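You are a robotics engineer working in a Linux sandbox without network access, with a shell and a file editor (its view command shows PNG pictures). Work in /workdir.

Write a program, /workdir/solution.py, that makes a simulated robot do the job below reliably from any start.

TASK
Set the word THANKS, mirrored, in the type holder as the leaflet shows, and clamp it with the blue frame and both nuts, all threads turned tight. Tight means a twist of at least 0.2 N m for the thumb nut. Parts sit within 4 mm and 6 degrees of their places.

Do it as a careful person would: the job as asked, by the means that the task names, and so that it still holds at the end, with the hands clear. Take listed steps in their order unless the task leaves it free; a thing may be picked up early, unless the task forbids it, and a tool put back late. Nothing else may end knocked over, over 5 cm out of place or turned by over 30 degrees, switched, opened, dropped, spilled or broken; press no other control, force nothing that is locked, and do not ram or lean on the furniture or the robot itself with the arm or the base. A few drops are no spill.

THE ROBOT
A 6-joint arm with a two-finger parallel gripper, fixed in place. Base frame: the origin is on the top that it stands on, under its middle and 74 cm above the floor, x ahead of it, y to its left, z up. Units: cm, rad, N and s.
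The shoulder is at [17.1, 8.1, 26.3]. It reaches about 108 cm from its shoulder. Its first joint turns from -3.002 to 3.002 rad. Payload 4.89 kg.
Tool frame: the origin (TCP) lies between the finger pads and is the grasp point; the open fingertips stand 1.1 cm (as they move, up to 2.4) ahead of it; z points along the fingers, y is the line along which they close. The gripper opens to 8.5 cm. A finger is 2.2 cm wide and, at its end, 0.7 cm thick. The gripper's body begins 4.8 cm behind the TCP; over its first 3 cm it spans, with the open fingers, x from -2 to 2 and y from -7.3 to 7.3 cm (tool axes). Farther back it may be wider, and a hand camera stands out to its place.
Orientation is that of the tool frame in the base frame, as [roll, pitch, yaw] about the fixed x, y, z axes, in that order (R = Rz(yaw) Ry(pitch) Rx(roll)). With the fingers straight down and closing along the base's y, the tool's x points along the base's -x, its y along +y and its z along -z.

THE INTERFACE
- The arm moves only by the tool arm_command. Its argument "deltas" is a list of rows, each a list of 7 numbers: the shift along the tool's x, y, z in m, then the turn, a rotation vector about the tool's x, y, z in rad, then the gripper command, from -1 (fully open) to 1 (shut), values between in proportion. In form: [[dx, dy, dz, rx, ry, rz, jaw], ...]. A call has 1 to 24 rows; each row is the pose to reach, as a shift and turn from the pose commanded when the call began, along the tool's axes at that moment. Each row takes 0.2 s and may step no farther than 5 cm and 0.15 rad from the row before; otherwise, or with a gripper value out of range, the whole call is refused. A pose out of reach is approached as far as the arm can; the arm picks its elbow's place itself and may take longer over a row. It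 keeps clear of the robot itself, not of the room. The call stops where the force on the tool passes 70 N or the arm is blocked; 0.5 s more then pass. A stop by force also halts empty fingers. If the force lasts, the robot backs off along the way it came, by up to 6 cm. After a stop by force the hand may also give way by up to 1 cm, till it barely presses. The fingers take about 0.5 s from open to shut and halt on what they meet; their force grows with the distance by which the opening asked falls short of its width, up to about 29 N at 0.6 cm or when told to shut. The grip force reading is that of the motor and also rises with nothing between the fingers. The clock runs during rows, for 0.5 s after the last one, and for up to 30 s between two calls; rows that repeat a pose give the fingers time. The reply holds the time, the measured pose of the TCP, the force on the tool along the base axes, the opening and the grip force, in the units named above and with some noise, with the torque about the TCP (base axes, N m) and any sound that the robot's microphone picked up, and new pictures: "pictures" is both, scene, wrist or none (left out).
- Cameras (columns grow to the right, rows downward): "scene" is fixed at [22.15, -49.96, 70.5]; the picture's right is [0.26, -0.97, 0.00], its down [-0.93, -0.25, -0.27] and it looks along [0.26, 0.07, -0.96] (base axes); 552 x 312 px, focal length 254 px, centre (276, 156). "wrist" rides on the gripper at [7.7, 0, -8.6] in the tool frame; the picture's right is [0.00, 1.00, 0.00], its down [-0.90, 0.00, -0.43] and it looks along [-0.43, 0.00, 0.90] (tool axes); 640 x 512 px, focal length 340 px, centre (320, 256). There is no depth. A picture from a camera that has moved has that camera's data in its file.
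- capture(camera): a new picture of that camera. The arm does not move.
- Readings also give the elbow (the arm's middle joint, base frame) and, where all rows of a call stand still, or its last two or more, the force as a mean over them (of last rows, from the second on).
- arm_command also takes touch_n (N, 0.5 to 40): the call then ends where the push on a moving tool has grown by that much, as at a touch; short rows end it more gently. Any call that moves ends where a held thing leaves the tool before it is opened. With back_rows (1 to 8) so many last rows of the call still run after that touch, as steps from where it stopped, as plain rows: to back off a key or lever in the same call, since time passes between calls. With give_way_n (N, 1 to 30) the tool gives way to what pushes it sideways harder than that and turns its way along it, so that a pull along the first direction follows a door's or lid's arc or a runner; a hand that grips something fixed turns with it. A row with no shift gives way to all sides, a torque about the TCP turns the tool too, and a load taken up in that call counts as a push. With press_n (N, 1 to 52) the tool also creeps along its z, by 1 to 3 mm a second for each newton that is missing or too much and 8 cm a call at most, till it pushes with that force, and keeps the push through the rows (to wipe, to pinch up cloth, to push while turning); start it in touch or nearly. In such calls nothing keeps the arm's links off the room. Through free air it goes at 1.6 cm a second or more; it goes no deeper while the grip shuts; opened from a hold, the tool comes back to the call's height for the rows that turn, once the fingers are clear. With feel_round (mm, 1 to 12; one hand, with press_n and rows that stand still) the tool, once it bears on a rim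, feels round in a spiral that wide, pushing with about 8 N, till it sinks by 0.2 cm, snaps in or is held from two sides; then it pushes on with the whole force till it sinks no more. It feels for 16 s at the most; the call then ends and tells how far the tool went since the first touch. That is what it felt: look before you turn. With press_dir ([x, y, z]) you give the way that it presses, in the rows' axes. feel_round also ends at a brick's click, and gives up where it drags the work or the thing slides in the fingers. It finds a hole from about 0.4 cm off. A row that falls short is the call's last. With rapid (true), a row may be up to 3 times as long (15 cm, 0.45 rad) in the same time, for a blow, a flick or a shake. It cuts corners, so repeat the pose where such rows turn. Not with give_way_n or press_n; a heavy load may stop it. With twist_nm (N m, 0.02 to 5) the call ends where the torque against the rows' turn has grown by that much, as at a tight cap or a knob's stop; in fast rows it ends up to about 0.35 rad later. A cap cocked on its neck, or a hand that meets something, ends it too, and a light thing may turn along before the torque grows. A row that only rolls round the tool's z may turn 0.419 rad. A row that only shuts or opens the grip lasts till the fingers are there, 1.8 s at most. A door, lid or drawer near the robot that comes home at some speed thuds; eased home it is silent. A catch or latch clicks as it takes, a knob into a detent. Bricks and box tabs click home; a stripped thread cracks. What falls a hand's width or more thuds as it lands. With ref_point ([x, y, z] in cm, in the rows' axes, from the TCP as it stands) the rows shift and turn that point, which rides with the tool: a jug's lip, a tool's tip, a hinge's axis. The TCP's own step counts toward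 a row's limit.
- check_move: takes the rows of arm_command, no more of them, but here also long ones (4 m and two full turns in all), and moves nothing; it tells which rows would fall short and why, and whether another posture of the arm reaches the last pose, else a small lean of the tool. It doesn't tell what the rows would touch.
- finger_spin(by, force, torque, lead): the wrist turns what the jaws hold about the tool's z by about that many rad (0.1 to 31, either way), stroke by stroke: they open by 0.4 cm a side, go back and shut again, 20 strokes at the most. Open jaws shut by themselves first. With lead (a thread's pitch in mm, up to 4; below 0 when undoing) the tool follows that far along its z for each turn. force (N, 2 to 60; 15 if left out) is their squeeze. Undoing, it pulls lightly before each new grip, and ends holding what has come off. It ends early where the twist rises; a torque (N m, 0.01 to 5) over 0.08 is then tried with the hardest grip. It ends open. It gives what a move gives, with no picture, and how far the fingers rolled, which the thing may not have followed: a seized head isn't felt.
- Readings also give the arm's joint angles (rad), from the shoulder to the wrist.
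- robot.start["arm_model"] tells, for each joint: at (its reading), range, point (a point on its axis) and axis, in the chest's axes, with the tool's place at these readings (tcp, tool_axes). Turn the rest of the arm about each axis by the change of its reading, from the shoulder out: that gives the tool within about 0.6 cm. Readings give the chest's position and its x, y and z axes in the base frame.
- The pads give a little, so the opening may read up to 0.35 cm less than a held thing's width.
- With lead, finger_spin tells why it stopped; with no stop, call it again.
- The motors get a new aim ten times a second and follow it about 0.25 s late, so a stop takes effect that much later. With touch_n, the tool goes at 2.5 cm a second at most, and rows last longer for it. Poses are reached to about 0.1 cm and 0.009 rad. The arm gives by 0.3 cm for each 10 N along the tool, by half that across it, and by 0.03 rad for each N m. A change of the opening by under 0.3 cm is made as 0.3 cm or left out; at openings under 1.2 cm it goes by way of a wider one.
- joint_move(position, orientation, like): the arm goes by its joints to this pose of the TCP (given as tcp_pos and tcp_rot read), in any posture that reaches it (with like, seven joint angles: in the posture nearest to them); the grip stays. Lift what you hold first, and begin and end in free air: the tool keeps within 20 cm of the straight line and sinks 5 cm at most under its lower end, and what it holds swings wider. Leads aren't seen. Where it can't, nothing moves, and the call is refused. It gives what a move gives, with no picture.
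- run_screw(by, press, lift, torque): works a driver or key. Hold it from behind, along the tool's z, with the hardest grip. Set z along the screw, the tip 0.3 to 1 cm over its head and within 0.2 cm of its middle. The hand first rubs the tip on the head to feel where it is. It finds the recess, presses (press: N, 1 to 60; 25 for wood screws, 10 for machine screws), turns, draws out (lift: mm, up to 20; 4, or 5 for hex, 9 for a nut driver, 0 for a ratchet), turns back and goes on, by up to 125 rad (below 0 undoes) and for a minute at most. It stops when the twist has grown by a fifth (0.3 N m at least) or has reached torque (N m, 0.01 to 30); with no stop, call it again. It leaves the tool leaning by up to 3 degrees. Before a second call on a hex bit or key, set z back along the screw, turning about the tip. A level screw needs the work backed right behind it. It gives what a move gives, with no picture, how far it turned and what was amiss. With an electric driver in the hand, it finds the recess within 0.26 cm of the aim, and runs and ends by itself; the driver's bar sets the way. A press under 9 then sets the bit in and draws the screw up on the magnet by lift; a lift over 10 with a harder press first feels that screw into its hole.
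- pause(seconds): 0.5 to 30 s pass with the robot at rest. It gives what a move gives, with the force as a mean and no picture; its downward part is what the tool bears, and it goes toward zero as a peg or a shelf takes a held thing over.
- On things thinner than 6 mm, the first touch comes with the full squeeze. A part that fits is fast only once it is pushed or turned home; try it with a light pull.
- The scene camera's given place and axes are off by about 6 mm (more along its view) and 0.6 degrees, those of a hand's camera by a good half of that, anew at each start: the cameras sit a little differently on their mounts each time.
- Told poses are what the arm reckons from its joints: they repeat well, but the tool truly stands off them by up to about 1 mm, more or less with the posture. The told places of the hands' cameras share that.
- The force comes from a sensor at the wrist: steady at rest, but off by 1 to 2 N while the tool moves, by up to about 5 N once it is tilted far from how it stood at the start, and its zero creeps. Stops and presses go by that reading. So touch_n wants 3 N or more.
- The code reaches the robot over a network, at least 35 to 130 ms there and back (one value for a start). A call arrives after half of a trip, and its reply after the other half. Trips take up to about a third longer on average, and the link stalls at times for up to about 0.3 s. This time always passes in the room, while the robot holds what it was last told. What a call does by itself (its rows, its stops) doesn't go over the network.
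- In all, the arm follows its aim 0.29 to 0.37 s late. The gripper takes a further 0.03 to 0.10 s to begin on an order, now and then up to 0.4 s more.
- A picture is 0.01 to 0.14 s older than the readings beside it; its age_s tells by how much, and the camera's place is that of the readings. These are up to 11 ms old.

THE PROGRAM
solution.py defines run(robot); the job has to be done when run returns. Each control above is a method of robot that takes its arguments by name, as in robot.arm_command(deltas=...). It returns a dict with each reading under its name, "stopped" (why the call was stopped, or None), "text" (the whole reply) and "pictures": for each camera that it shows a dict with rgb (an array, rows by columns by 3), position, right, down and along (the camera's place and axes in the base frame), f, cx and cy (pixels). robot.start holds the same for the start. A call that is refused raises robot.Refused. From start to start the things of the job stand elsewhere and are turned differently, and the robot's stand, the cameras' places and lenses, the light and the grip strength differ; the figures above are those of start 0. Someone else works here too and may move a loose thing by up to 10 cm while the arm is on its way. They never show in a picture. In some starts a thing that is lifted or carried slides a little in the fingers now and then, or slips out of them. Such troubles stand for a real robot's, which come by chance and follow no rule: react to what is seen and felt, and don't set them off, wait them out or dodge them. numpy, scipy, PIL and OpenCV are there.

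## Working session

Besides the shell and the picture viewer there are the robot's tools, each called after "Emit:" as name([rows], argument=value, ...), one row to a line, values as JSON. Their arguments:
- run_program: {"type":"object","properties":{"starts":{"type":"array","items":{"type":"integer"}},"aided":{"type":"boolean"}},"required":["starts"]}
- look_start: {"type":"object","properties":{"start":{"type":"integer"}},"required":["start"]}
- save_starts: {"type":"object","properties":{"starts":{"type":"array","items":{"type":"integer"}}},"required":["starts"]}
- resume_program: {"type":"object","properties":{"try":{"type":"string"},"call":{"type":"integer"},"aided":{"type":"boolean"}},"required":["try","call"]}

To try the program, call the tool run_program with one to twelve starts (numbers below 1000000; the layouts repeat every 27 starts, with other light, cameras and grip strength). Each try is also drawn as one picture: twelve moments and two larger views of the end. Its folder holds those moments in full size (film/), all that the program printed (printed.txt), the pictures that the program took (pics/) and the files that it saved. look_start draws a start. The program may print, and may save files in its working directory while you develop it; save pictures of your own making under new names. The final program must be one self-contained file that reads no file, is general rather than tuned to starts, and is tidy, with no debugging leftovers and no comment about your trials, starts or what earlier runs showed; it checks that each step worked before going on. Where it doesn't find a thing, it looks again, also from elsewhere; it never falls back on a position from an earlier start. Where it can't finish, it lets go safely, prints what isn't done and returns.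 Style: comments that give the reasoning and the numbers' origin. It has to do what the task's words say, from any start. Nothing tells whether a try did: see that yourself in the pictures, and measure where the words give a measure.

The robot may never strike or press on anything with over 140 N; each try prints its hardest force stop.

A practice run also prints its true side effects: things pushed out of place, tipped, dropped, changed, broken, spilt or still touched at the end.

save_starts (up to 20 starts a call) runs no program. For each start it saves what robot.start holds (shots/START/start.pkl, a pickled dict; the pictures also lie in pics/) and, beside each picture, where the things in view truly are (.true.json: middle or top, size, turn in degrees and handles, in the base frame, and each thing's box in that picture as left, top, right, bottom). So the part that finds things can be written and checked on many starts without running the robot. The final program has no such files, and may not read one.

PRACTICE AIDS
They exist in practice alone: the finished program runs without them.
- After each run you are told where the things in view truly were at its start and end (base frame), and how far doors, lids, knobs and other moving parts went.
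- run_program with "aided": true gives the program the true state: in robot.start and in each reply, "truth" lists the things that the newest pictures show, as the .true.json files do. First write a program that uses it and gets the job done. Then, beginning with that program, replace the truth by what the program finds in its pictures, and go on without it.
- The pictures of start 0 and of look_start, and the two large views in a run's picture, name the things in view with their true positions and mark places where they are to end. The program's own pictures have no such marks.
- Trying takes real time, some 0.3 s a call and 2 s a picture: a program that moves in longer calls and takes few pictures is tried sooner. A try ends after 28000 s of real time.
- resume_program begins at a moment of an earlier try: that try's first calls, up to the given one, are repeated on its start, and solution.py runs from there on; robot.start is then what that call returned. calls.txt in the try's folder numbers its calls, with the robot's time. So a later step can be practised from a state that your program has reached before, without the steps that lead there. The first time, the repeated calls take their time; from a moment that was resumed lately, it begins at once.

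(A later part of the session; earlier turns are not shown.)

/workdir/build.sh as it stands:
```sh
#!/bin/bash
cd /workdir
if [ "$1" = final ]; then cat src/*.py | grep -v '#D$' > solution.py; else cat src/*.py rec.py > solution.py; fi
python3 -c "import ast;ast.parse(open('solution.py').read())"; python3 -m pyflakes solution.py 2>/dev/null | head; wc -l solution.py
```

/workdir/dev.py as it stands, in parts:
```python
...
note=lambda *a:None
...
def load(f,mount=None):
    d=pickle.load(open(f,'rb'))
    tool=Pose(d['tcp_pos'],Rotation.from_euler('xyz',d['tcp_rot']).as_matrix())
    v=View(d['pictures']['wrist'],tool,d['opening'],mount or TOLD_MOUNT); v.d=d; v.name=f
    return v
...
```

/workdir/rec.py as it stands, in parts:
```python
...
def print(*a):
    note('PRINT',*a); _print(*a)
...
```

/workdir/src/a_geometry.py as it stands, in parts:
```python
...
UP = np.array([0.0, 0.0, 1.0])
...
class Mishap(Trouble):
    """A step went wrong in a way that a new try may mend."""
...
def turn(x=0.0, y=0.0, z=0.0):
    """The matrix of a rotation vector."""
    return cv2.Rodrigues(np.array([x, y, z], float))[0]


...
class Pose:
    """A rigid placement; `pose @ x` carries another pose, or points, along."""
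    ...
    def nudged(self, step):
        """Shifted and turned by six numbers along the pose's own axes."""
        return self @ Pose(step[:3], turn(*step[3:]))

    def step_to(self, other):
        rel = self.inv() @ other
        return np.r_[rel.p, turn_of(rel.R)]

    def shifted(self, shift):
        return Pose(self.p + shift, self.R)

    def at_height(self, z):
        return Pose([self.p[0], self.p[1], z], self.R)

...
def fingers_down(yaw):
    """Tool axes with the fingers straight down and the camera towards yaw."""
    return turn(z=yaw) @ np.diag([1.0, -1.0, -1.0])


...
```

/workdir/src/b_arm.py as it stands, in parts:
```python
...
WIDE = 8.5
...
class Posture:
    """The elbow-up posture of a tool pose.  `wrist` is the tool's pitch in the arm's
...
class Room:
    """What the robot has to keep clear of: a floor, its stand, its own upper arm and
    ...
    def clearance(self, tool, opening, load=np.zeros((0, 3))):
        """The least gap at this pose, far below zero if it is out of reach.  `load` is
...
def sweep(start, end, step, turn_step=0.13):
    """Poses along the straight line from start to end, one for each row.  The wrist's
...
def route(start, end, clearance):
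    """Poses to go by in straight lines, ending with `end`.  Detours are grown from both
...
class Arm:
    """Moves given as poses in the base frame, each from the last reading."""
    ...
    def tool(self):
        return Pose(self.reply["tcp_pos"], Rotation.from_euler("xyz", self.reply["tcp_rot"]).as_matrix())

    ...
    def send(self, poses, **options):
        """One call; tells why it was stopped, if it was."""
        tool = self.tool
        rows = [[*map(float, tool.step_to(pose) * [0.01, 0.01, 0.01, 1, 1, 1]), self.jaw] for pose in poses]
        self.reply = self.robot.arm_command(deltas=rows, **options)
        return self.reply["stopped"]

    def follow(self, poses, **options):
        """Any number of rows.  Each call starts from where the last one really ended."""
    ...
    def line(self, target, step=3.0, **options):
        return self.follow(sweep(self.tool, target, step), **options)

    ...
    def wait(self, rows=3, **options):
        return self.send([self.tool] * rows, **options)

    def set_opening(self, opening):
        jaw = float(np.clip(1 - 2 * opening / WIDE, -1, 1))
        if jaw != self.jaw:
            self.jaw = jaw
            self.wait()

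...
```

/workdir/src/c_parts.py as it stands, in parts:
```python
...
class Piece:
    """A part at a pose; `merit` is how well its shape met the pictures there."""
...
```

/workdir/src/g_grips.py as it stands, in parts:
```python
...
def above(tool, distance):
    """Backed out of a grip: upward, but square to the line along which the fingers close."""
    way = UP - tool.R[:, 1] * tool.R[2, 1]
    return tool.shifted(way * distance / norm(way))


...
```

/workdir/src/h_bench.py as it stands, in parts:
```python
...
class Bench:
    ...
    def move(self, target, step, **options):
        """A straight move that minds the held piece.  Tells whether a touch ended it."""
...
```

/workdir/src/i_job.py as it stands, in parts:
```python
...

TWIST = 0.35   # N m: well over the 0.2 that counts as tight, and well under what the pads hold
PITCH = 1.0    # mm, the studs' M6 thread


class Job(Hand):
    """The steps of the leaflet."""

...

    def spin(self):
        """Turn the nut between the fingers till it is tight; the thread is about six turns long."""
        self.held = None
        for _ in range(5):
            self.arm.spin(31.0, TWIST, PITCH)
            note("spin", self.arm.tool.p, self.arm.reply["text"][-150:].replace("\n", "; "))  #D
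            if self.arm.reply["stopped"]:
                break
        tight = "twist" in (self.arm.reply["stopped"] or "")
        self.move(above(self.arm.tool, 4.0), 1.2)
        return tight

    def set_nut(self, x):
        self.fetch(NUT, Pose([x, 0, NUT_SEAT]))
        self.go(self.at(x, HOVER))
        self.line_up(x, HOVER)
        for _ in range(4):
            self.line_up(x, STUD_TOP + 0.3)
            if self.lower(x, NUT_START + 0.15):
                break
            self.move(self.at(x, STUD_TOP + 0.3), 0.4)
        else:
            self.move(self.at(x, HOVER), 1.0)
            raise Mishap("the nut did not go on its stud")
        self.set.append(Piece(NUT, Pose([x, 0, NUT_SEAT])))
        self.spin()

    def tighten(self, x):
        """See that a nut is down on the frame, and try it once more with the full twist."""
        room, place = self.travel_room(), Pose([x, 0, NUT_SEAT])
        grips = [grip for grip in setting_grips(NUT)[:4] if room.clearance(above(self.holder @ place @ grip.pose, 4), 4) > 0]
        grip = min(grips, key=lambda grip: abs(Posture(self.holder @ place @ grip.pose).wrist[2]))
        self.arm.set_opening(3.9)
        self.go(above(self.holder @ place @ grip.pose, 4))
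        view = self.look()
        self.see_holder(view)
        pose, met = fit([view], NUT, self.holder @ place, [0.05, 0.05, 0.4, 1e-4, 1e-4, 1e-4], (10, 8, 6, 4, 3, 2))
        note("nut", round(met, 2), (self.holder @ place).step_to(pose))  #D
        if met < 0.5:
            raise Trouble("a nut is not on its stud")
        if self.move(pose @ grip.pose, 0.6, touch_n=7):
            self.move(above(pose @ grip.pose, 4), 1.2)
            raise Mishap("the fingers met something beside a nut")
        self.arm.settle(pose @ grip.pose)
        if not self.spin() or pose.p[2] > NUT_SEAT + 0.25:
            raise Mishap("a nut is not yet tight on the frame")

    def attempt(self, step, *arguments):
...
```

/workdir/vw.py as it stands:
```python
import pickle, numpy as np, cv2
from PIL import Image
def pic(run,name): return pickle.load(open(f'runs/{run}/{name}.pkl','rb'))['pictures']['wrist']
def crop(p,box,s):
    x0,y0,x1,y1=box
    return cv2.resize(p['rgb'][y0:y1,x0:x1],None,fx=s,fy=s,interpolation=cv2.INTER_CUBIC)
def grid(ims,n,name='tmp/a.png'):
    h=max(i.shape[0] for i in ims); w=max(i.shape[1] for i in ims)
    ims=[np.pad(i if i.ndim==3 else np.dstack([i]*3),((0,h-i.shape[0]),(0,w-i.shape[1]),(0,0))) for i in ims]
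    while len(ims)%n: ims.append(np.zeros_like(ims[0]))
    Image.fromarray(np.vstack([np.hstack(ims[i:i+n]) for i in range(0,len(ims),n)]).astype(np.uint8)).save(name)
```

```bash
cd /workdir && cut -c1-700 runs/014_start24/printed.txt | grep -v TRUTH | head -30
```

```text
start t758 4.92 yaw 1.550 F [-0.2, 0.2, 0.2] M [-0.04, -0.02, -0.01] op 3.84 gf 0.0 the twist at the wrist rose to the torque asked for
[{'name': 'type holder', 'centre': [29.4, -48.9, 1.6], 'size': [25.0, 16.5, 3.2], 'yaw': 108.0, 'tilt': 0, 'foot_top_z': [0.0, 3.2]}, {'name': 'brass letter s', 'centre': [36.1, -52.7, 2.0], 'size': [1.6, 3.0, 2.5], 'yaw': 108.0, 'tilt': 0, 'foot_top_z': [0.8, 3.3]}, {'name': 'brass letter k', 'centre': [35.6, -51.0, 2.1], 'size': [1.9, 3.0, 2.5], 'yaw': 108.0, 'tilt': 0, 'foot_top_z': [0.8, 3.3]}, {'name': 'brass letter n', 'centre': [34.9, -49.1, 2.1], 'size': [2.2, 3.0, 2.5], 'yaw': 108.0, 'tilt': 0, 'foot_top_z': [0.8, 3.3]}, {'name': 'brass letter a', 'centre': [34.3, -47.1, 2.1], 'size':
shut t759 4.92 yaw 1.550 F [0.2, 0.4, 0.6] M [-0.07, 0.03, 0.0] op 2.53 gf 29.3 None
turn t761 4.92 yaw 1.452 F [0.2, -0.3, -0.1] M [0.09, 0.01, 0.12] op 2.53 gf 29.9 None
turn t762 4.92 yaw 1.354 F [0.1, -0.2, 0.1] M [0.0, 0.07, 0.17] op 2.53 gf 29.8 None
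turn t764 4.92 yaw 1.252 F [-0.2, 0.1, 0.0] M [0.0, 0.03, 0.22] op 2.53 gf 29.8 None
turn t766 4.92 yaw 1.155 F [-0.6, 0.1, 0.5] M [-0.01, -0.05, 0.28] op 2.53 gf 30.3 None
turn t767 4.92 yaw 1.059 F [-0.1, 0.3, -0.2] M [-0.06, 0.0, 0.36] op 2.56 gf 29.3 None
turn t769 4.91 yaw 0.953 F [-0.1, 0.3, 0.6] M [0.01, 0.06, 0.26] op 2.56 gf 30.0 None
turn t770 4.91 yaw 0.855 F [0.1, -0.4, 0.7] M [0.11, 0.08, 0.19] op 2.59 gf 30.0 None
open t772 4.91 yaw 0.845 F [-0.2, -0.4, 0.1] M [0.06, -0.01, 0.0] op 3.87 gf 0.0 None
shut t776 4.9 yaw 1.545 F [0.2, -0.5, 0.2] M [0.06, -0.02, 0.04] op 2.56 gf 30.3 None
turn t777 4.9 yaw 1.452 F [-0.1, -0.6, 0.0] M [0.07, 0.03, 0.25] op 2.56 gf 30.2 None
turn t779 4.9 yaw 1.351 F [-0.6, -0.4, 0.8] M [0.07, 0.03, 0.2] op 2.59 gf 30.1 None
turn t780 4.89 yaw 1.255 F [0.3, 0.1, 0.3] M [-0.01, 0.07, 0.13] op 2.59 gf 29.4 None
turn t782 4.89 yaw 1.147 F [-0.3, -0.1, 0.3] M [0.05, 0.0, -0.01] op 2.56 gf 29.6 None
turn t784 4.89 yaw 1.052 F [-0.1, -0.1, 0.2] M [0.0, 0.01, 0.25] op 2.53 gf 30.1 None
turn t785 4.89 yaw 0.956 F [-0.1, 0.1, 0.3] M [0.06, 0.03, 0.29] op 2.56 gf 29.5 None
turn t787 4.88 yaw 0.854 F [-0.3, 0.3, 0.1] M [-0.02, 0.01, 0.23] op 2.59 gf 29.9 None
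open t788 4.88 yaw 0.845 F [0.4, 0.2, -0.1] M [-0.02, 0.06, 0.0] op 3.87 gf 0.0 None
shut t792 4.97 yaw 1.545 F [0.1, 0.1, -0.2] M [-0.07, -0.02, 0.02] op 2.53 gf 30.4 None
fast 0.05 t793 4.95 yaw 1.504 F [-0.5, 0.3, 0.0] M [-0.01, -0.08, -0.03] op 2.56 gf 29.5 stopped in row 3: the torque grew by the amount asked; the commanded pose is now the measured one
shut t797 4.95 yaw 1.550 F [-1.0, -0.8, 0.8] M [0.04, 0.11, -0.01] op 2.53 gf 30.0 None
fast 0.10 t798 4.95 yaw 1.511 F [0.0, -0.3, 0.0] M [0.06, 0.03, -0.06] op 2.53 gf 30.2 stopped in row 3: the torque grew by the amount asked; the commanded pose is now the measured one
shut t802 4.95 yaw 1.551 F [-0.7, -0.9, 0.6] M [0.07, -0.05, 0.01] op 2.53 gf 29.9 None
fast 0.20 t803 4.94 yaw 1.492 F [0.2, 0.0, 0.2] M [0.0, 0.03, -0.01] op 2.56 gf 29.4 stopped in row 3: the torque grew by the amount asked; the commanded pose is now the measured one
shut t807 4.94 yaw 1.546 F [-0.7, -0.2, 0.6] M [-0.01, 0.03, 0.0] op 2.53 gf 29.5 None
fast 0.40 t808 4.93 yaw 1.468 F [-0.3, 0.3, -0.1] M [-0.07, -0.06, -0.06] op 2.56 gf 29.1 stopped in row 2: the torque grew by the amount asked; the commanded pose is now the measured one
```

```bash
cd /workdir && cat > exp_nut.py <<'EOF'
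def run(robot):
    arm=Arm(robot); arm.jaw=1-2*arm.opening/WIDE
    def show(tag):
        r=arm.reply
        T=robot.capture(camera='wrist')['truth']
        print(tag, r['tcp_pos'][2], 'yaw %.1f'%np.degrees(arm.tool.yaw), 'M',r['moment'][2],'op',r['opening'], (r['stopped'] or '')[:30], [(t['yaw']) for t in T if ('nut' in t['name'] and t['centre'][2]>2) or 'holder' in t['name']])
    show('start')
    t0=arm.tool
    arm.send([t0.nudged([0,0,0,0,0,0.05*(j+1)]) for j in range(10)],twist_nm=0.1); show('air')
    arm.follow(sweep(arm.tool,t0,1.0))
    for tw in (0.1,0.15,0.2,0.25,0.3,0.3,0.35,0.35,0.4,0.4):
        arm.set_opening(0)
        t=arm.tool
        arm.send([t.nudged([0,0,0,0,0,0.05*(j+1)]) for j in range(20)],twist_nm=tw)
        show('tw %.2f'%tw)
        arm.set_opening(3.9)
        arm.follow(sweep(arm.tool,t0,1.0))
    arm.line(arm.tool.shifted(UP*6)); arm.wait(2,pictures='wrist')
EOF
cat src/a_geometry.py src/b_arm.py exp_nut.py > solution.py
```

```text
(no output)
```

Emit:
resume_program(try="013_start24", call=374, aided=true)

```text
start 24: the program ran to its end; ended at 842 s after 56 calls; force stops 0; side effects: none; picture: runs/015_start24/film.png
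truly, at the start (base frame, cm): type holder middle [29.4, -48.9, 1.6], turned 108.0 degrees; brass letter k middle [42.5, -82.3, 2.1], turned 174.0 degrees; brass letter n middle [50.5, -64.5, 1.3], turned -147.0 degrees; brass letter a middle [43.2, -69.2, 2.1], turned 116.0 degrees; brass letter h middle [44.5, -60.1, 1.3], turned 25.0 degrees; brass letter t middle [47.0, -51.2, 1.3], turned 35.0 degrees; steel spacer middle [21.8, -73.6, 1.1], turned 3.0 degrees; clamp frame middle [33.1, -27.3, 1.5], turned 176.0 degrees; thumb nut middle [37.2, -17.2, 0.7], turned 53.0 degrees; thumb nut middle [41.8, -10.5, 0.7], turned -158.0 degrees; leaflet middle [2.3, -51.6, 13.3], turned 81.0 degrees; brass letter l middle [29.1, -75.5, 2.1], turned 90.0 degrees
truly, at the end (base frame, cm): type holder middle [29.4, -48.9, 1.6], turned 108.0 degrees; brass letter s middle [36.2, -52.7, 2.0], turned 108.0 degrees; brass letter k middle [35.6, -51.0, 2.0], turned 108.0 degrees; brass letter n middle [35.0, -49.1, 2.0], turned 108.0 degrees; brass letter a middle [34.3, -47.1, 2.1], turned 108.0 degrees; brass letter h middle [33.7, -45.1, 2.1], turned 108.0 degrees; clamp frame middle [34.4, -47.3, 1.8], turned 108.0 degrees; thumb nut middle [37.6, -57.2, 2.6], turned 45.0 degrees; thumb nut middle [41.8, -10.5, 0.7], turned -158.0 degrees; brass letter e middle [41.9, -75.5, 2.1], turned 90.0 degrees; type board middle [35.5, -75.5, 0.6], turned 90.0 degrees; brass letter l middle [29.1, -75.5, 2.1], turned 90.0 degrees; frame rest middle [33.0, -27.3, 0.6], turned 176.0 degrees; leaflet middle [2.3, -51.6, 13.3], turned 81.0 degrees
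start 4.92 yaw 88.8 M -0.01 op 3.84 the twist at the wrist rose to [108.0, 74.0]
air 4.89 yaw 60.2 M 0.0 op 3.84  [108.0, 74.0]
tw 0.10 4.94 yaw 87.8 M -0.12 op 2.53 stopped in row 2: the torque g [108.0, 73.0]
tw 0.15 4.94 yaw 85.2 M -0.14 op 2.53 stopped in row 3: the torque g [108.0, 70.0]
tw 0.20 4.94 yaw 80.3 M -0.17 op 2.53 stopped in row 4: the torque g [108.0, 65.0]
tw 0.25 4.95 yaw 74.9 M -0.18 op 2.53 stopped in row 6: the torque g [108.0, 60.0]
tw 0.30 4.94 yaw 66.0 M -0.11 op 2.53 stopped in row 9: the torque g [108.0, 53.0]
tw 0.30 4.93 yaw 65.1 M -0.15 op 2.53 stopped in row 10: the torque  [108.0, 51.0]
tw 0.35 4.92 yaw 59.9 M -0.04 op 2.56 stopped in row 11: the torque  [108.0, 49.0]
tw 0.35 4.91 yaw 58.7 M -0.01 op 2.56 stopped in row 12: the torque  [108.0, 48.0]
tw 0.40 4.88 yaw 32.2 M 0.17 op 2.53  [108.0, 46.0]
tw 0.40 4.94 yaw 32.0 M 0.12 op 2.53  [108.0, 45.0]
```

```bash
cd /workdir && python3 - <<'EOF'
s=open('src/i_job.py').read()
s=s.replace('''TWIST = 0.35   # N m: well over the 0.2 that counts as tight, and well under what the pads hold
PITCH = 1.0    # mm, the studs' M6 thread
''','''PITCH = 1.0    # mm, the studs' M6 thread
SNUG = 0.08    # N m, the most that finger_spin gives with its light grip
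TIGHT = 0.23   # the 0.2 N m asked for, and twice the reading's noise
AMPLE = 0.28   # not much beyond this, the pads slip on the nut
''')
a=s.index('    def spin(self):')
b=s.index('    def set_nut(self, x):')
s=s[:a]+'''    def run_down(self, gap):
        """Spin the nut between the fingers till it meets the frame, about `gap` below it."""
        self.held, lowest = None, self.arm.tool.p[2] - gap - 0.15
        for _ in range(4):
            self.arm.spin(31.0, SNUG, PITCH)
            note("spin", self.arm.tool.p, self.arm.reply["text"][-90:].replace("\\n", "; "))  #D
            if self.arm.reply["stopped"] or self.arm.tool.p[2] < lowest:
                break

    def twist(self):
        """Turn the nut between the fingers with the full grip; tells the highest twist.  The
        pads hold best as they pass a flat of its rim, which comes round every 0.52 rad."""
        arm, twists = self.arm, []
        arm.wait()
        zero = arm.reply["moment"][2]
        arm.set_opening(0)
        while len(twists) < 14 and max(twists, default=0) < AMPLE:
            arm.send([arm.tool.nudged([0, 0, 0, 0, 0, angle]) for angle in (0.05, 0.1)])
            twists.append(arm.reply["moment"][2] - zero)
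        note("twist", np.array(twists + [0] * (len(twists) == 6)), arm.reply["gripper_force"])  #D
        arm.set_opening(NUT.width + 1.3)
        return max(twists)

'''+s[b:]
s=s.replace('''        self.set.append(Piece(NUT, Pose([x, 0, NUT_SEAT])))
        self.spin()
''','''        self.set.append(Piece(NUT, Pose([x, 0, NUT_SEAT])))
        self.run_down(NUT_START - NUT_SEAT)
        self.move(above(self.arm.tool, 4.0), 1.2)
''')
s=s.replace('''        """See that a nut is down on the frame, and try it once more with the full twist."""''','''        """See that a nut is down on the frame, and turn it tight."""''')
s=s.replace("self.arm.set_opening(3.9)","self.arm.set_opening(NUT.width + 1.3)")
s=s.replace('''        if not self.spin() or pose.p[2] > NUT_SEAT + 0.25:
            raise Mishap("a nut is not yet tight on the frame")
''','''        gap = pose.p[2] - NUT_SEAT
        tight = gap < 0.2 and self.twist() > TIGHT
        if not tight:
            self.run_down(gap)
        self.move(above(self.arm.tool, 4.0), 1.2)
        if not tight:
            raise Mishap("a nut is not yet tight on the frame")
''')
open('src/i_job.py','w').write(s)
EOF
./build.sh; cat tmp/p1.py | head -40; grep -h -o "gripper_force[^,;]*" -r runs/*/printed.txt | sort | uniq -c | sort -rn | head
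```

```text
1843 solution.py
exec(open('/workdir/dev.py').read())
L=pickle.load(open('layouts.pk','rb'))
def grown(solids,m): return [(p,b+np.array([[-m],[m]])) for p,b in solids]
def shape_of(k):
    if 'nut' in k: return NUT
    if 'spacer' in k: return SORTS['spacer']
    if 'letter' in k: return SORTS[k[-1].upper()]
    if k=='clamp frame': return FRAME
real={}
for run in RUNS:
    for tag,V,t in closeups(run):
        if t['tilt']:
            c=np.array(t['centre']); f=f'tmp/tilt{run[-2:]}.pk'
            if not os.path.exists(f):
                if tag=='spacer': p=best_of([fitted(V,SORTS[tag],g,FREELY) for g in outline_guesses(V,SORTS[tag],c,'dark')])
                else: p=examine_letter(V,c,(0,.8),[])
                pickle.dump((p.pose.p,p.pose.R),open(f,'wb'))
            real[int(run.split('start')[1]),t['name']]=Pose(*pickle.load(open(f,'rb')))
for i,T in L.items():
    t0=time.time()
    h=tpose(T['type holder']); tall=grown([(tpose(T['leaflet'])@p,b) for p,b in LEAFLET_SOLIDS],1.3) if 'leaflet' in T else []
    fixed=tall+placed(h,HOLDER.solids)+placed(tpose(T['clamp frame']).at_height(0),REST_SOLIDS)+(placed(tpose(T['type board']),BOARD.solids) if 'type board' in T else [])
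    P={k:Piece(shape_of(k),real.get((i,k)) or tpose(t)) for k,t in T.items() if shape_of(k)}
    last=tool_from_wrist(h.p+UP*14,[0,0,0]); out=[]; edge=-POCKET_X
    for k in ['brass letter '+c for c in 'sknaht']+['steel spacer','clamp frame','nut0','nut1']:
        if k not in P: continue
        p=P.pop(k); sh=p.shape
        if isinstance(sh,Sort): seat=Pose([edge+sh.half,0,0.8]); edge+=2*sh.half
        elif sh is FRAME: seat=Pose([0,0,1.45])
        else: seat=Pose([STUD_X*(1 if k=='nut0' else -1),0,1.95])
        R0=Room(tall); setting=[g for g in setting_grips(sh) if all(R0.clearance((h@seat@g.pose).shifted(UP*d),4)>0.5 for d in (0,4))]
        room=Room(fixed+grown([s for q in P.values() for s in q.solids],GAP))
        allr=Room(fixed+[s for q in P.values() for s in q.solids])
        cand=[(x,y) for x in range(15,50,2) for y in range(-75,-20,2) if 45<np.hypot(x-6,y)<75 and distance_to((np.array([[x,y,0.3]])-allr.places)@allr.axes,allr.boxes).min()>6]
        cand.sort(key=lambda c:norm(c-h.p[:2])); places=[]
        for c in cand:
            if all(norm(np.subtract(c,q))>8 for q in places) and len(places)<3: places.append(c)
        s=k.split()[-1]+':'
        while True:
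            pl=plan_grip(p,setting,room,places,lambda t,w:0)
      3 gripper_force: 0.0'
      2 gripper_force: 29.8'
      2 gripper_force: 0.0
      1 gripper_force: 30.1'
      1 gripper_force: 29.8']
      1 gripper_force: 29.6'
      1 gripper_force: 0.1'
      1 gripper_force: 0.1
```

Emit:
run_program(starts=[0,1,3,4])

```text
start 0: the program ran to its end; ended at 825 s after 428 calls; force stops 0; side effects: none; picture: runs/016_start0/film.png
truly, at the start (base frame, cm): type holder middle [26.6, -53.4, 1.6], turned 2.0 degrees; brass letter s middle [36.6, -87.8, 2.1], turned 123.0 degrees; brass letter k middle [45.0, -65.2, 1.3], turned 54.0 degrees; brass letter n middle [30.7, -72.2, 2.1], turned -7.0 degrees; brass letter a middle [46.2, -89.1, 1.3], turned 59.0 degrees; brass letter h middle [22.5, -67.4, 1.3], turned -72.0 degrees; brass letter t middle [25.1, -76.3, 2.1], turned 27.0 degrees; steel spacer middle [15.1, -66.8, 1.1], turned -110.0 degrees; clamp frame middle [29.3, -36.4, 1.5], turned 170.0 degrees; thumb nut middle [38.1, -25.2, 0.7], turned -1.0 degrees; thumb nut middle [47.0, -45.9, 0.7], turned 129.0 degrees; frame rest middle [29.3, -36.4, 0.6], turned 170.0 degrees
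truly, at the end (base frame, cm): type holder middle [26.6, -53.4, 1.6], turned 2.0 degrees; brass letter s middle [21.1, -58.9, 2.1], turned -178.0 degrees; brass letter k middle [22.8, -58.8, 2.1], turned 2.0 degrees; brass letter n middle [24.9, -58.7, 2.1], turned 2.0 degrees; brass letter a middle [27.0, -58.6, 2.1], turned 2.0 degrees; brass letter h middle [29.0, -58.5, 2.1], turned -178.0 degrees; brass letter t middle [31.0, -58.5, 2.1], turned 2.0 degrees; steel spacer middle [32.5, -58.4, 1.9], turned 2.0 degrees; clamp frame middle [29.3, -36.4, 1.5], turned 170.0 degrees; thumb nut middle [38.1, -25.2, 0.7], turned -1.0 degrees; thumb nut middle [47.0, -45.9, 0.7], turned 129.0 degrees; brass letter l middle [24.1, -80.5, 2.1], turned 90.0 degrees; leaflet middle [0.0, -57.9, 13.3], turned 96.0 degrees; type board middle [30.5, -80.5, 0.6], turned 90.0 degrees; brass letter e middle [36.9, -80.5, 2.1], turned 90.0 degrees; frame rest middle [29.3, -36.4, 0.6], turned 170.0 degrees
Trying again: the spacer could not be gripped.
Trying again: the frame lies where the fingers cannot get at it.
Trying again: the frame lies where the fingers cannot get at it.
Trying again: the frame lies where the fingers cannot get at it.
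Trying again: the frame lies where the fingers cannot get at it.
Trying again: the frame lies where the fingers cannot get at it.
Trying again: the frame lies where the fingers cannot get at it.
Trying again: the frame lies where the fingers cannot get at it.
Trying again: the frame lies where the fingers cannot get at it.
Trying again: the frame lies where the fingers cannot get at it.
Trying again: the frame lies where the fingers cannot get at it.
Stopped, because the frame lies where the fingers cannot get at it.  Not done: laying the frame on, screwing on the nut by the S, screwing on the nut by the spacer, tightening the nut by the S, tightening the nut by the spacer.

start 1: the program ran to its end; ended at 1231 s after 571 calls; force stops 0; side effects: none; picture: runs/016_start1/film.png
truly, at the start (base frame, cm): type holder middle [22.5, -60.9, 1.6], turned 87.0 degrees; brass letter s middle [29.5, -78.5, 2.1], turned -156.0 degrees; brass letter k middle [43.6, -67.2, 1.3], turned 129.0 degrees; brass letter n middle [46.3, -87.8, 1.3], turned 63.0 degrees; brass letter a middle [35.8, -49.6, 1.3], turned -24.0 degrees; brass letter h middle [14.8, -84.0, 1.3], turned -14.0 degrees; brass letter t middle [40.8, -60.1, 1.3], turned -59.0 degrees; steel spacer middle [34.8, -97.6, 1.1], turned 33.0 degrees; clamp frame middle [35.9, -38.4, 1.5], turned -180.0 degrees; thumb nut middle [17.6, -43.3, 0.7], turned 120.0 degrees; thumb nut middle [47.6, -29.7, 0.7], turned -107.0 degrees; frame rest middle [35.9, -38.4, 0.6], turned -180.0 degrees; nesting box lid middle [26.5, -6.0, 0.7], turned 92.0 degrees
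truly, at the end (base frame, cm): type holder middle [22.4, -60.9, 1.6], turned 88.0 degrees; brass letter s middle [27.5, -66.8, 2.0], turned -92.0 degrees; brass letter k middle [27.6, -65.0, 2.0], turned 88.0 degrees; brass letter n middle [27.6, -63.0, 2.0], turned -92.0 degrees; brass letter a middle [27.7, -60.9, 2.0], turned 88.0 degrees; brass letter h middle [27.8, -58.8, 2.0], turned -92.0 degrees; brass letter t middle [27.9, -56.9, 2.0], turned 88.0 degrees; steel spacer middle [28.0, -55.4, 1.8], turned 88.0 degrees; clamp frame middle [27.8, -61.1, 1.7], turned -92.0 degrees; thumb nut middle [28.1, -50.7, 2.6], turned -175.0 degrees; thumb nut middle [27.2, -71.5, 2.6], turned -136.0 degrees; brass letter e middle [36.9, -85.5, 2.1], turned 90.0 degrees; frame rest middle [35.9, -38.4, 0.6], turned -180.0 degrees; type board middle [30.5, -85.5, 0.6], turned 90.0 degrees; brass letter l middle [24.1, -85.5, 2.1], turned 90.0 degrees; leaflet middle [-2.4, -53.9, 13.3], turned 101.0 degrees
Trying again: a nut is not yet tight on the frame.
Trying again: a nut is not yet tight on the frame.
THANKS is set and clamped, and both nuts are tight.

start 3: the program did not end by itself; ended at 45227 s after 48871 calls; force stops 0; side effects: none; picture: runs/016_start3/film.png
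truly, at the start (base frame, cm): type holder middle [22.5, -54.2, 1.6], turned -61.0 degrees; brass letter s middle [41.5, -70.1, 1.3], turned 143.0 degrees; brass letter k middle [42.4, -79.6, 1.3], turned -77.0 degrees; brass letter n middle [42.8, -85.9, 1.3], turned -85.0 degrees; brass letter a middle [39.5, -65.4, 1.3], turned -67.0 degrees; brass letter h middle [11.1, -89.2, 1.3], turned -73.0 degrees; brass letter t middle [11.1, -84.5, 1.3], turned 91.0 degrees; steel spacer middle [26.2, -93.3, 1.1], turned -5.0 degrees; clamp frame middle [28.5, -31.6, 1.5], turned -162.0 degrees; thumb nut middle [25.1, -11.8, 0.7], turned 28.0 degrees; thumb nut middle [41.2, -43.8, 0.7], turned -131.0 degrees; leaflet middle [-3.4, -65.4, 13.3], turned 93.0 degrees; brass letter l middle [19.1, -80.5, 2.1], turned 90.0 degrees
truly, at the end (base frame, cm): type holder middle [22.5, -54.2, 1.6], turned -61.0 degrees; brass letter s middle [41.5, -70.1, 1.3], turned 143.0 degrees; brass letter k middle [42.4, -79.6, 1.3], turned -77.0 degrees; brass letter n middle [42.8, -85.9, 1.3], turned -85.0 degrees; brass letter a middle [39.5, -65.4, 1.3], turned -67.0 degrees; brass letter h middle [11.1, -89.2, 1.3], turned -73.0 degrees; brass letter t middle [11.1, -84.5, 1.3], turned 91.0 degrees; steel spacer middle [26.2, -93.3, 1.1], turned -5.0 degrees; clamp frame middle [28.5, -31.6, 1.5], turned -162.0 degrees; thumb nut middle [25.1, -11.8, 0.7], turned 28.0 degrees; thumb nut middle [41.2, -43.8, 0.7], turned -131.0 degrees; leaflet middle [-3.4, -65.4, 13.3], turned 93.0 degrees

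start 4: the program ran to its end; ended at 1813 s after 1214 calls; force stops 0; side effects: none; picture: runs/016_start4/film.png
truly, at the start (base frame, cm): type holder middle [35.8, -55.3, 1.6], turned 174.0 degrees; brass letter s middle [47.6, -84.8, 1.3], turned 16.0 degrees; brass letter k middle [5.2, -80.9, 1.3], turned 72.0 degrees; brass letter n middle [10.6, -56.1, 1.3], turned -86.0 degrees; brass letter a middle [18.6, -47.6, 1.3], turned 161.0 degrees; brass letter h middle [14.8, -72.6, 1.3], turned 19.0 degrees; brass letter t middle [31.3, -79.1, 2.1], turned 52.0 degrees; steel spacer middle [18.5, -93.0, 1.1], turned 114.0 degrees; clamp frame middle [24.0, -34.5, 1.5], turned -170.0 degrees; thumb nut middle [43.5, -25.5, 0.7], turned -1.0 degrees; thumb nut middle [40.5, -37.1, 0.7], turned 4.0 degrees; frame rest middle [24.0, -34.5, 0.6], turned -170.0 degrees; brass letter l middle [24.7, -77.5, 2.1], turned 89.0 degrees; brass letter e middle [37.5, -77.6, 2.1], turned 89.0 degrees; type board middle [31.1, -77.6, 0.6], turned 89.0 degrees; leaflet middle [-3.5, -56.0, 13.3], turned 89.0 degrees
truly, at the end (base frame, cm): type holder middle [35.8, -55.3, 1.6], turned 174.0 degrees; brass letter s middle [41.9, -50.7, 2.1], turned 175.0 degrees; brass letter k middle [40.2, -50.5, 2.1], turned 175.0 degrees; brass letter n middle [38.1, -50.3, 2.1], turned 175.0 degrees; brass letter a middle [36.0, -50.1, 2.1], turned 175.0 degrees; brass letter h middle [34.0, -49.9, 2.1], turned -5.0 degrees; brass letter t middle [32.1, -49.7, 2.1], turned 175.0 degrees; steel spacer middle [30.5, -49.6, 1.9], turned 175.0 degrees; clamp frame middle [36.2, -50.1, 1.8], turned -6.0 degrees; thumb nut middle [45.6, -42.4, 0.7], turned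 -179.0 degrees; thumb nut middle [40.5, -37.1, 0.7], turned 4.0 degrees; frame rest middle [24.0, -34.5, 0.6], turned -170.0 degrees; brass letter e middle [37.5, -77.6, 2.1], turned 89.0 degrees; brass letter l middle [24.7, -77.5, 2.1], turned 89.0 degrees; type board middle [31.1, -77.6, 0.6], turned 89.0 degrees; leaflet middle [-3.5, -56.0, 13.3], turned 89.0 degrees
Trying again: the S slipped out of the fingers.
Trying again: the S could not be gripped.
Trying again: the K does not sit in its place.
Trying again: the nut did not go on its stud.
Trying again: the nut did not go on its stud.
Trying again: the nut did not go on its stud.
Trying again: the nut did not go on its stud.
Trying again: the nut did not go on its stud.
Trying again: the nut did not go on its stud.
Trying again: the nut did not go on its stud.
Trying again: the nut did not go on its stud.
Trying again: the nut did not go on its stud.
Trying again: the nut did not go on its stud.
Stopped, because the nut did not go on its stud.  Not done: screwing on the nut by the S, screwing on the nut by the spacer, tightening the nut by the S, tightening the nut by the spacer.
```

```bash
cd /workdir; df -h . | tail -1; du -sh runs/016_*; head -30 runs/016_start3/notes.txt | cut -c1-200; tail -5 runs/016_start3/notes.txt | cut -c1-200; wc -l runs/016_start3/notes.txt; sed -n '1,12p;100,105p' runs/016_start3/calls.txt
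```

```text
/dev/vda        252G  2.9G   79G   4% /
144M	runs/016_start0
119M	runs/016_start1
6.5M	runs/016_start3
274M	runs/016_start4
0 STEP finding the parts 0.0
0 STEP finding the parts 0.0
1 runs/016_start3/notes.txt
1 1.3 s arm_command
2 2.2 s arm_command
3 3.1 s arm_command
4 4.0 s arm_command
5 5.0 s arm_command
6 5.9 s arm_command
7 6.8 s arm_command
8 7.7 s arm_command
9 8.7 s arm_command
10 9.5 s arm_command
11 10.5 s arm_command
12 11.4 s arm_command
100 92.7 s arm_command
101 93.7 s arm_command
102 94.6 s arm_command
103 95.5 s arm_command
104 96.4 s arm_command
105 97.3 s arm_command
```

```bash
cd /workdir && cat > tmp/s1.py <<'EOF'
exec(open('/workdir/src/a_geometry.py').read()+open('/workdir/src/b_arm.py').read())
import pickle
np.set_printoptions(precision=2,suppress=True,linewidth=200)
for i in range(40):
    s=pickle.load(open(f'/workdir/shots/{i}/start.pkl','rb'))
    t=Pose(s['tcp_pos'],Rotation.from_euler('xyz',s['tcp_rot']).as_matrix())
    P=Posture(t)
    print(i,t.p,np.array(s['tcp_rot']),np.array(s['joint angles'] if 'joint angles' in s else s['joint_angles']),P.wrist,P.reachable,np.array(s['elbow']),P.elbow)
EOF
python3 tmp/s1.py; tail -3 runs/016_start3/calls.txt
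```

```text
0 [ 45.57 -31.5   28.06] [3.14 0.   3.14] [-0.94  0.07  0.    1.93  2.    1.57 -0.94] [-0.    0.   -0.94] True [ 8.41 -2.21 68.7 ] [ 7.87 -2.56 68.68]
1 [ 55.1  -21.61  30.03] [-3.14 -0.    3.14] [-0.67  0.13  0.    1.81  1.94  1.57 -0.67] [ 0.    0.   -0.67] True [10.7 -2.8 68.5] [10.28 -3.36 68.45]
2 [ 28.93 -42.    25.78] [-3.14 -0.   -3.14] [-1.35  0.04  0.    2.04  2.07  1.57 -1.35] [-0.    0.   -1.35] True [ 6.99 -1.3  68.8 ] [ 6.33 -1.49 68.77]
3 [-19.86 -75.02  21.76] [-3.14 -0.   -3.14] [-2.07  0.79  0.    1.04  1.83  1.57 -2.07] [-0.    0.   -2.07] True [ -7.99 -26.92  56.1 ] [ -8.56 -26.57  56.1 ]
4 [ 29.46 -52.2   24.68] [ 3.14 -0.    3.14] [-1.38  0.26  0.    1.8   2.06  1.57 -1.38] [-0.    0.   -1.38] True [  8.7  -10.71  67.3 ] [  8.06 -10.87  67.33]
5 [ -1.27 -47.98  30.83] [-3.14  0.    3.14] [-2.   -0.    0.    1.93  1.93  1.57 -2.  ] [-0. -0. -2.] True [ 6.69 -0.2  68.8 ] [ 6.04  0.09 68.8 ]
6 [ 47.81 -25.09  25.02] [3.14 0.   3.14] [-0.82  0.07  0.    2.02  2.09  1.57 -0.81] [-0.   -0.   -0.81] True [ 8.4  -1.6  68.71] [ 7.94 -2.08 68.7 ]
7 [ 48.13 -26.47  27.05] [-3.14  0.   -3.14] [-0.83  0.07  0.    1.97  2.03  1.57 -0.83] [ 0.   -0.   -0.83] True [ 8.41 -1.61 68.7 ] [ 7.9  -2.09 68.71]
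8 [ 50.47 -17.7   26.5 ] [3.14 0.   3.14] [-0.67  0.03  0.    2.02  2.05  1.57 -0.66] [-0.   -0.   -0.66] True [ 7.3  -0.19 68.79] [ 6.9  -0.7  68.78]
9 [ 56.76 -11.87  31.65] [3.14 0.   3.14] [-0.49  0.08  0.    1.83  1.9   1.57 -0.49] [ 0.   -0.   -0.49] True [ 9.3  -0.89 68.71] [ 8.94 -1.57 68.67]
10 [ 63.29 -11.44  33.82] [ 3.14 -0.    3.14] [-0.43  0.21  0.    1.61  1.82  1.57 -0.43] [ 0.   -0.   -0.43] True [14.4 -3.1 67.8] [14.15 -3.73 67.84]
11 [ 50.98 -28.28  26.86] [ 3.14  0.   -3.14] [-0.82  0.15  0.    1.88  2.03  1.57 -0.82] [ 0.   -0.   -0.82] True [10.78 -3.98 68.28] [10.27 -4.54 68.34]
12 [ 17.43 -39.83  33.93] [ 3.14  0.   -3.14] [-1.62 -0.21  0.    2.03  1.82  1.57 -1.62] [-0.   -0.   -1.62] True [ 7.1   8.7  67.91] [ 6.45  8.77 67.88]
13 [46.28 -8.22 26.99] [-3.14  0.   -3.14] [-0.53 -0.15  0.    2.17  2.03  1.57 -0.53] [-0.    0.   -0.53] True [ 0.8   3.88 68.3 ] [ 0.45  3.28 68.31]
14 [ 54.21 -13.39  25.36] [-3.14  0.    3.14] [-0.54  0.09  0.    1.98  2.08  1.57 -0.54] [ 0.   -0.   -0.54] True [ 9.8  -1.4  68.61] [ 9.39 -2.04 68.62]
15 [ 14.98 -44.24  32.31] [-3.14  0.    3.14] [-1.67 -0.1   0.    1.98  1.89  1.57 -1.67] [-0.   -0.   -1.67] True [ 7.1   4.08 68.6 ] [ 6.43  4.2  68.59]
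16 [ 39.29 -46.04  31.34] [-3.14  0.   -3.14] [-1.18  0.19  0.    1.7   1.89  1.57 -1.18] [-0.    0.   -1.18] True [ 9.69 -7.2  68.01] [ 9.04 -7.45 68.03]
17 [-19.36 -75.17  26.02] [-3.14 -0.   -3.14] [-2.06  0.77  0.    0.97  1.74  1.57 -2.06] [-0.    0.   -2.07] True [ -7.37 -26.32  56.9 ] [ -8.01 -25.97  56.88]
18 [  4.93 -58.41  26.23] [3.14 0.   3.14] [-1.82  0.27  0.    1.74  2.02  1.57 -1.82] [ 0.    0.   -1.82] True [  3.8 -11.3  67.2] [  3.17 -11.1   67.23]
19 [  0.01 -52.11  29.39] [ 3.14  0.   -3.14] [-1.94  0.11  0.    1.86  1.96  1.57 -1.94] [ 0.    0.   -1.94] True [ 5.01 -4.41 68.6 ] [ 4.36 -4.19 68.56]
20 [ 15.24 -52.44  33.58] [-3.14  0.   -3.14] [-1.65  0.09  0.    1.76  1.85  1.57 -1.65] [ 0.    0.   -1.65] True [ 6.39 -3.89 68.62] [ 5.69 -3.86 68.62]
21 [-13.11 -76.49  27.61] [ 3.14  0.   -3.14] [-1.99  0.75  0.    0.97  1.72  1.57 -1.99] [-0.   -0.   -1.99] True [ -5.   -26.71  57.5 ] [ -5.67 -26.43  57.47]
22 [ 54.67 -14.57  32.06] [-3.14  0.    3.14] [-0.56  0.04  0.    1.85  1.89  1.57 -0.56] [ 0.   -0.   -0.56] True [ 7.91 -0.41 68.8 ] [ 7.57 -0.98 68.76]
23 [ 14.08 -42.75  25.9 ] [-3.14  0.   -3.14] [-1.7  -0.07  0.    2.14  2.06  1.57 -1.7 ] [-0.  -0.  -1.7] True [ 7.09  2.99 68.71] [ 6.39  3.11 68.68]
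24 [ -0.57 -56.03  28.03] [-3.14  0.    3.14] [-1.93  0.21  0.    1.77  1.98  1.57 -1.93] [-0.   -0.   -1.93] True [ 3.61 -8.49 67.89] [ 2.91 -8.29 67.87]
25 [ 49.32 -27.53  24.37] [-3.14  0.    3.14] [-0.83  0.14  0.    1.97  2.1   1.57 -0.83] [-0.    0.   -0.83] True [10.4  -3.79 68.4 ] [ 9.87 -4.23 68.41]
26 [-15.66 -76.    27.85] [-3.14  0.    3.14] [-2.02  0.75  0.    0.95  1.71  1.57 -2.02] [ 0.    0.   -2.02] True [ -5.9  -26.51  57.3 ] [ -6.58 -26.18  57.32]
27 [ 26.55 -48.85  26.47] [3.14 0.   3.14] [-1.43  0.15  0.    1.89  2.04  1.57 -1.43] [-0.    0.   -1.43] True [ 7.59 -6.08 68.3 ] [ 6.89 -6.21 68.33]
28 [ 35.89 -45.86  28.39] [3.14 0.   3.14] [-1.24  0.17  0.    1.81  1.98  1.57 -1.24] [ 0.   -0.   -1.24] True [ 9.   -6.48 68.2 ] [ 8.31 -6.74 68.2 ]
29 [ 32.29 -31.66  29.15] [-3.14  0.   -3.14] [-1.21 -0.17  0.    2.13  1.96  1.57 -1.21] [-0.    0.   -1.21] True [ 4.    7.18 68.21] [ 3.38  6.94 68.15]
30 [-15.21 -76.08  32.97] [ 3.14 -0.   -3.14] [-2.01  0.74  0.    0.84  1.58  1.57 -2.01] [-0.    0.   -2.01] True [ -5.59 -26.21  57.71] [ -6.24 -25.89  57.7 ]
31 [ 45.51 -17.75  33.26] [-3.14  0.    3.14] [-0.74 -0.15  0.    2.    1.85  1.57 -0.74] [-0.    0.   -0.74] True [ 1.6  4.9 68.3] [ 1.19  4.36 68.3 ]
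32 [ 46.9  -27.66  33.01] [ 3.14  0.   -3.14] [-0.87  0.    0.    1.87  1.87  1.57 -0.87] [-0.    0.   -0.87] True [ 6.6  0.4 68.8] [ 6.04 -0.05 68.8 ]
33 [  2.14 -47.55  26.  ] [-3.14  0.   -3.14] [-1.94  0.03  0.    2.04  2.06  1.57 -1.94] [-0.   -0.   -1.94] True [ 6.22 -1.4  68.79] [ 5.55 -1.17 68.78]
34 [ -1.   -54.57  30.35] [-3.14  0.    3.14] [-1.94  0.16  0.    1.77  1.93  1.57 -1.94] [-0.   -0.   -1.94] True [ 4.19 -6.4  68.3 ] [ 3.58 -6.17 68.28]
35 [ 46.19 -24.41  27.  ] [3.14 0.   3.14] [-0.84  0.    0.    2.04  2.04  1.57 -0.83] [ 0.   -0.   -0.83] True [ 6.52  0.41 68.78] [ 6.04 -0.04 68.8 ]
36 [ 39.08 -43.98  31.9 ] [3.14 0.   3.14] [-1.17  0.14  0.    1.74  1.89  1.57 -1.17] [-0.    0.   -1.17] True [ 9.   -5.41 68.41] [ 8.38 -5.65 68.36]
37 [  0.01 -45.78  26.91] [ 3.14  0.   -3.14] [-2.   -0.02  0.    2.06  2.04  1.57 -2.  ] [ 0.  0. -2.] True [ 6.99  0.49 68.81] [ 6.33  0.72 68.79]
38 [ 47.49 -25.23  29.32] [3.14 0.   3.14] [-0.83  0.01  0.    1.96  1.97  1.57 -0.83] [ 0.   -0.   -0.83] True [ 6.9  -0.01 68.81] [ 6.39 -0.43 68.8 ]
39 [ 26.92 -57.41  25.08] [-3.14  0.   -3.14] [-1.44  0.34  0.    1.68  2.02  1.57 -1.44] [-0.    0.   -1.44] True [  8.49 -14.1   66.27] [  7.83 -14.17  66.33]
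48869 45225.5 s arm_command
48870 45226.4 s arm_command
48871 45227.3 s arm_command
```

View /workdir/runs/016_start3/film.png

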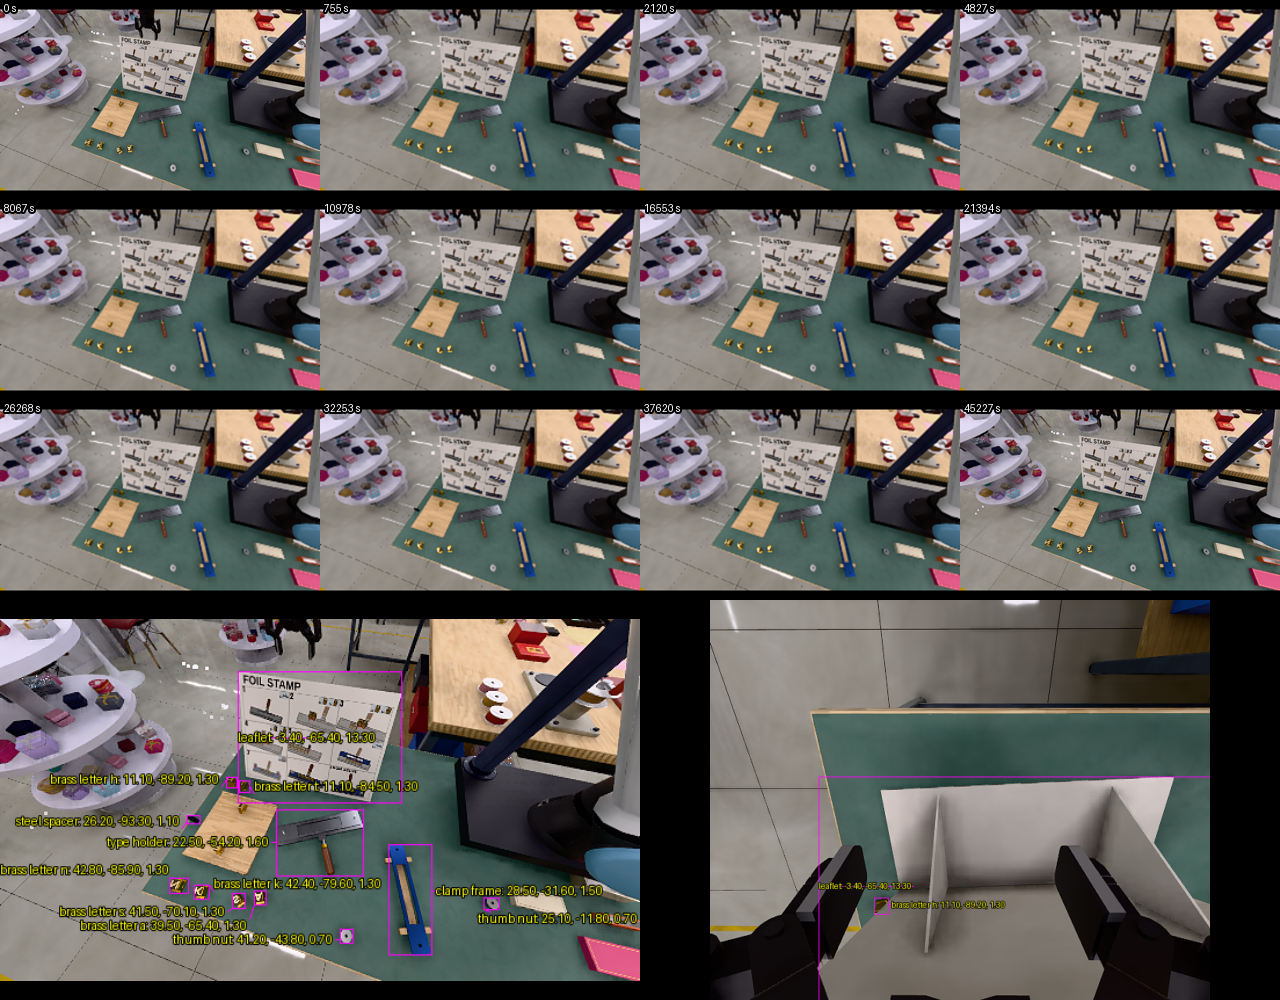

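```bash
cd /workdir && cat > tmp/s2.py <<'EOF'
exec(open('/workdir/dev.py').read())
np.set_printoptions(precision=2,suppress=True,linewidth=200)
s=pickle.load(open(f'/workdir/shots/3/start.pkl','rb'))
t=Pose(s['tcp_pos'],Rotation.from_euler('xyz',s['tcp_rot']).as_matrix()).at_height(33)
x,y,z,yaw,lean=SURVEY[0]
e=Pose([x,y,z],fingers_down(yaw)@turn(y=-lean))
room=Room([],OVER_ALL)
w=route(t,e,lambda p:room.clearance(p,8.5))
print([(p.p,Posture(p).wrist) for p in w], Posture(t).wrist)
P=sweep(t,w[0],4.5)
print(len(P)); 
for p in P[:5]: print(p.p,Posture(p).wrist,t.step_to(p))
print(len(sweep(t,P[0],4.6,0.135)))
EOF
python3 tmp/s2.py; cat runs/016_start3/printed.txt | head; ls runs/016_start3 runs/016_start3/pics | head -20; cat dev.py | head -30
```

```text
[(array([ 26., -58.,  32.]), array([0.09, 0.34, 1.83]))] [-0.    0.   -2.07]
27
[-18.16 -74.39  32.96] [ 0.    0.01 -1.93] [-1.7   0.63  0.03 -0.01  0.01  0.13]
[-16.46 -73.76  32.93] [ 0.    0.03 -1.78] [-3.4   1.26  0.07 -0.01  0.02  0.25]
[-14.76 -73.13  32.89] [ 0.01  0.04 -1.64] [-5.09  1.89  0.1  -0.02  0.03  0.37]
[-13.07 -72.5   32.85] [ 0.01  0.05 -1.49] [-6.79  2.52  0.13 -0.02  0.05  0.5 ]
[-11.37 -71.87  32.81] [ 0.01  0.06 -1.35] [-8.49  3.16  0.16 -0.02  0.06  0.62]
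1
runs/016_start3:
calls.txt
film
film.png
notes.txt
pics
printed.txt
solution.py

runs/016_start3/pics:
000_scene.json
000_scene.png
000_wrist.json
000_wrist.png
"""offline helpers"""
import glob, pickle, os, sys, time
from PIL import Image
from vw import grid
src=''.join(open(f).read() for f in sorted(glob.glob('/workdir/src/*.py')))
note=lambda *a:None
exec(compile(src,'solution_all','exec'))
def load(f,mount=None):
    d=pickle.load(open(f,'rb'))
    tool=Pose(d['tcp_pos'],Rotation.from_euler('xyz',d['tcp_rot']).as_matrix())
    v=View(d['pictures']['wrist'],tool,d['opening'],mount or TOLD_MOUNT); v.d=d; v.name=f
    return v
def gam(a): return (255*(np.clip(a,0,255)/255.)**0.75).astype(np.uint8)
def overlay(v,items,s=2,bx=None):
    x0,y0,x1,y1=bx or (0,0,640,512)
    im=cv2.resize(gam(v.image[y0:y1,x0:x1]),None,fx=s,fy=s,interpolation=cv2.INTER_CUBIC)
    for shape,pose in items:
        P=pose@shape.edges[:,:3]; P=P[~hidden(P,v.camera.p,placed(pose,shape.hides)+v.hand)]
        for u in (v.project(P)-[x0,y0]+0.5)*s-0.5:
            if abs(u).max()<1e4: cv2.circle(im,(int(u[0]*16),int(u[1]*16)),8,(255,0,0),-1,cv2.LINE_AA,4)
    return im
def around(v,p,h=50):
    u=np.clip(v.project(p).astype(int),h,[640-h,512-h]); return (u[0]-h,u[1]-h,u[0]+h,u[1]+h)
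def truths(run):
    T={}
    for f in sorted(glob.glob(run+'/v*_s*.pkl')):
        for t in pickle.load(open(f,'rb'))['truth']:
            T[t['name'] if 'nut' not in t['name'] else ('nut',round(t['centre'][0]/3),round(t['centre'][1]/3))]=t
    return T
def tpose(t):
```

```bash
cd /workdir && cat > exp_s3.py <<'EOF'
def run(robot):
    arm=Arm(robot)
    def show(tag): print(tag, arm.reply['text'].replace('\n','; ')[:900])
    arm.send(sweep(arm.tool,arm.tool.at_height(33),3.0)); show('up')
    e=Pose([26,-58,32],fingers_down(0)@turn(y=-0.35))
    P=sweep(arm.tool,e,4.5)[:24]
    t=arm.tool
    rows=[[*map(float, t.step_to(pose) * [0.01, 0.01, 0.01, 1, 1, 1]), -1] for pose in P]
    print(robot.check_move(deltas=rows)['text'][:900])
    arm.send(P); show('go'); print(list(arm.reply))
EOF
cat src/a_geometry.py src/b_arm.py exp_s3.py > solution.py
```

```text
(no output)
```

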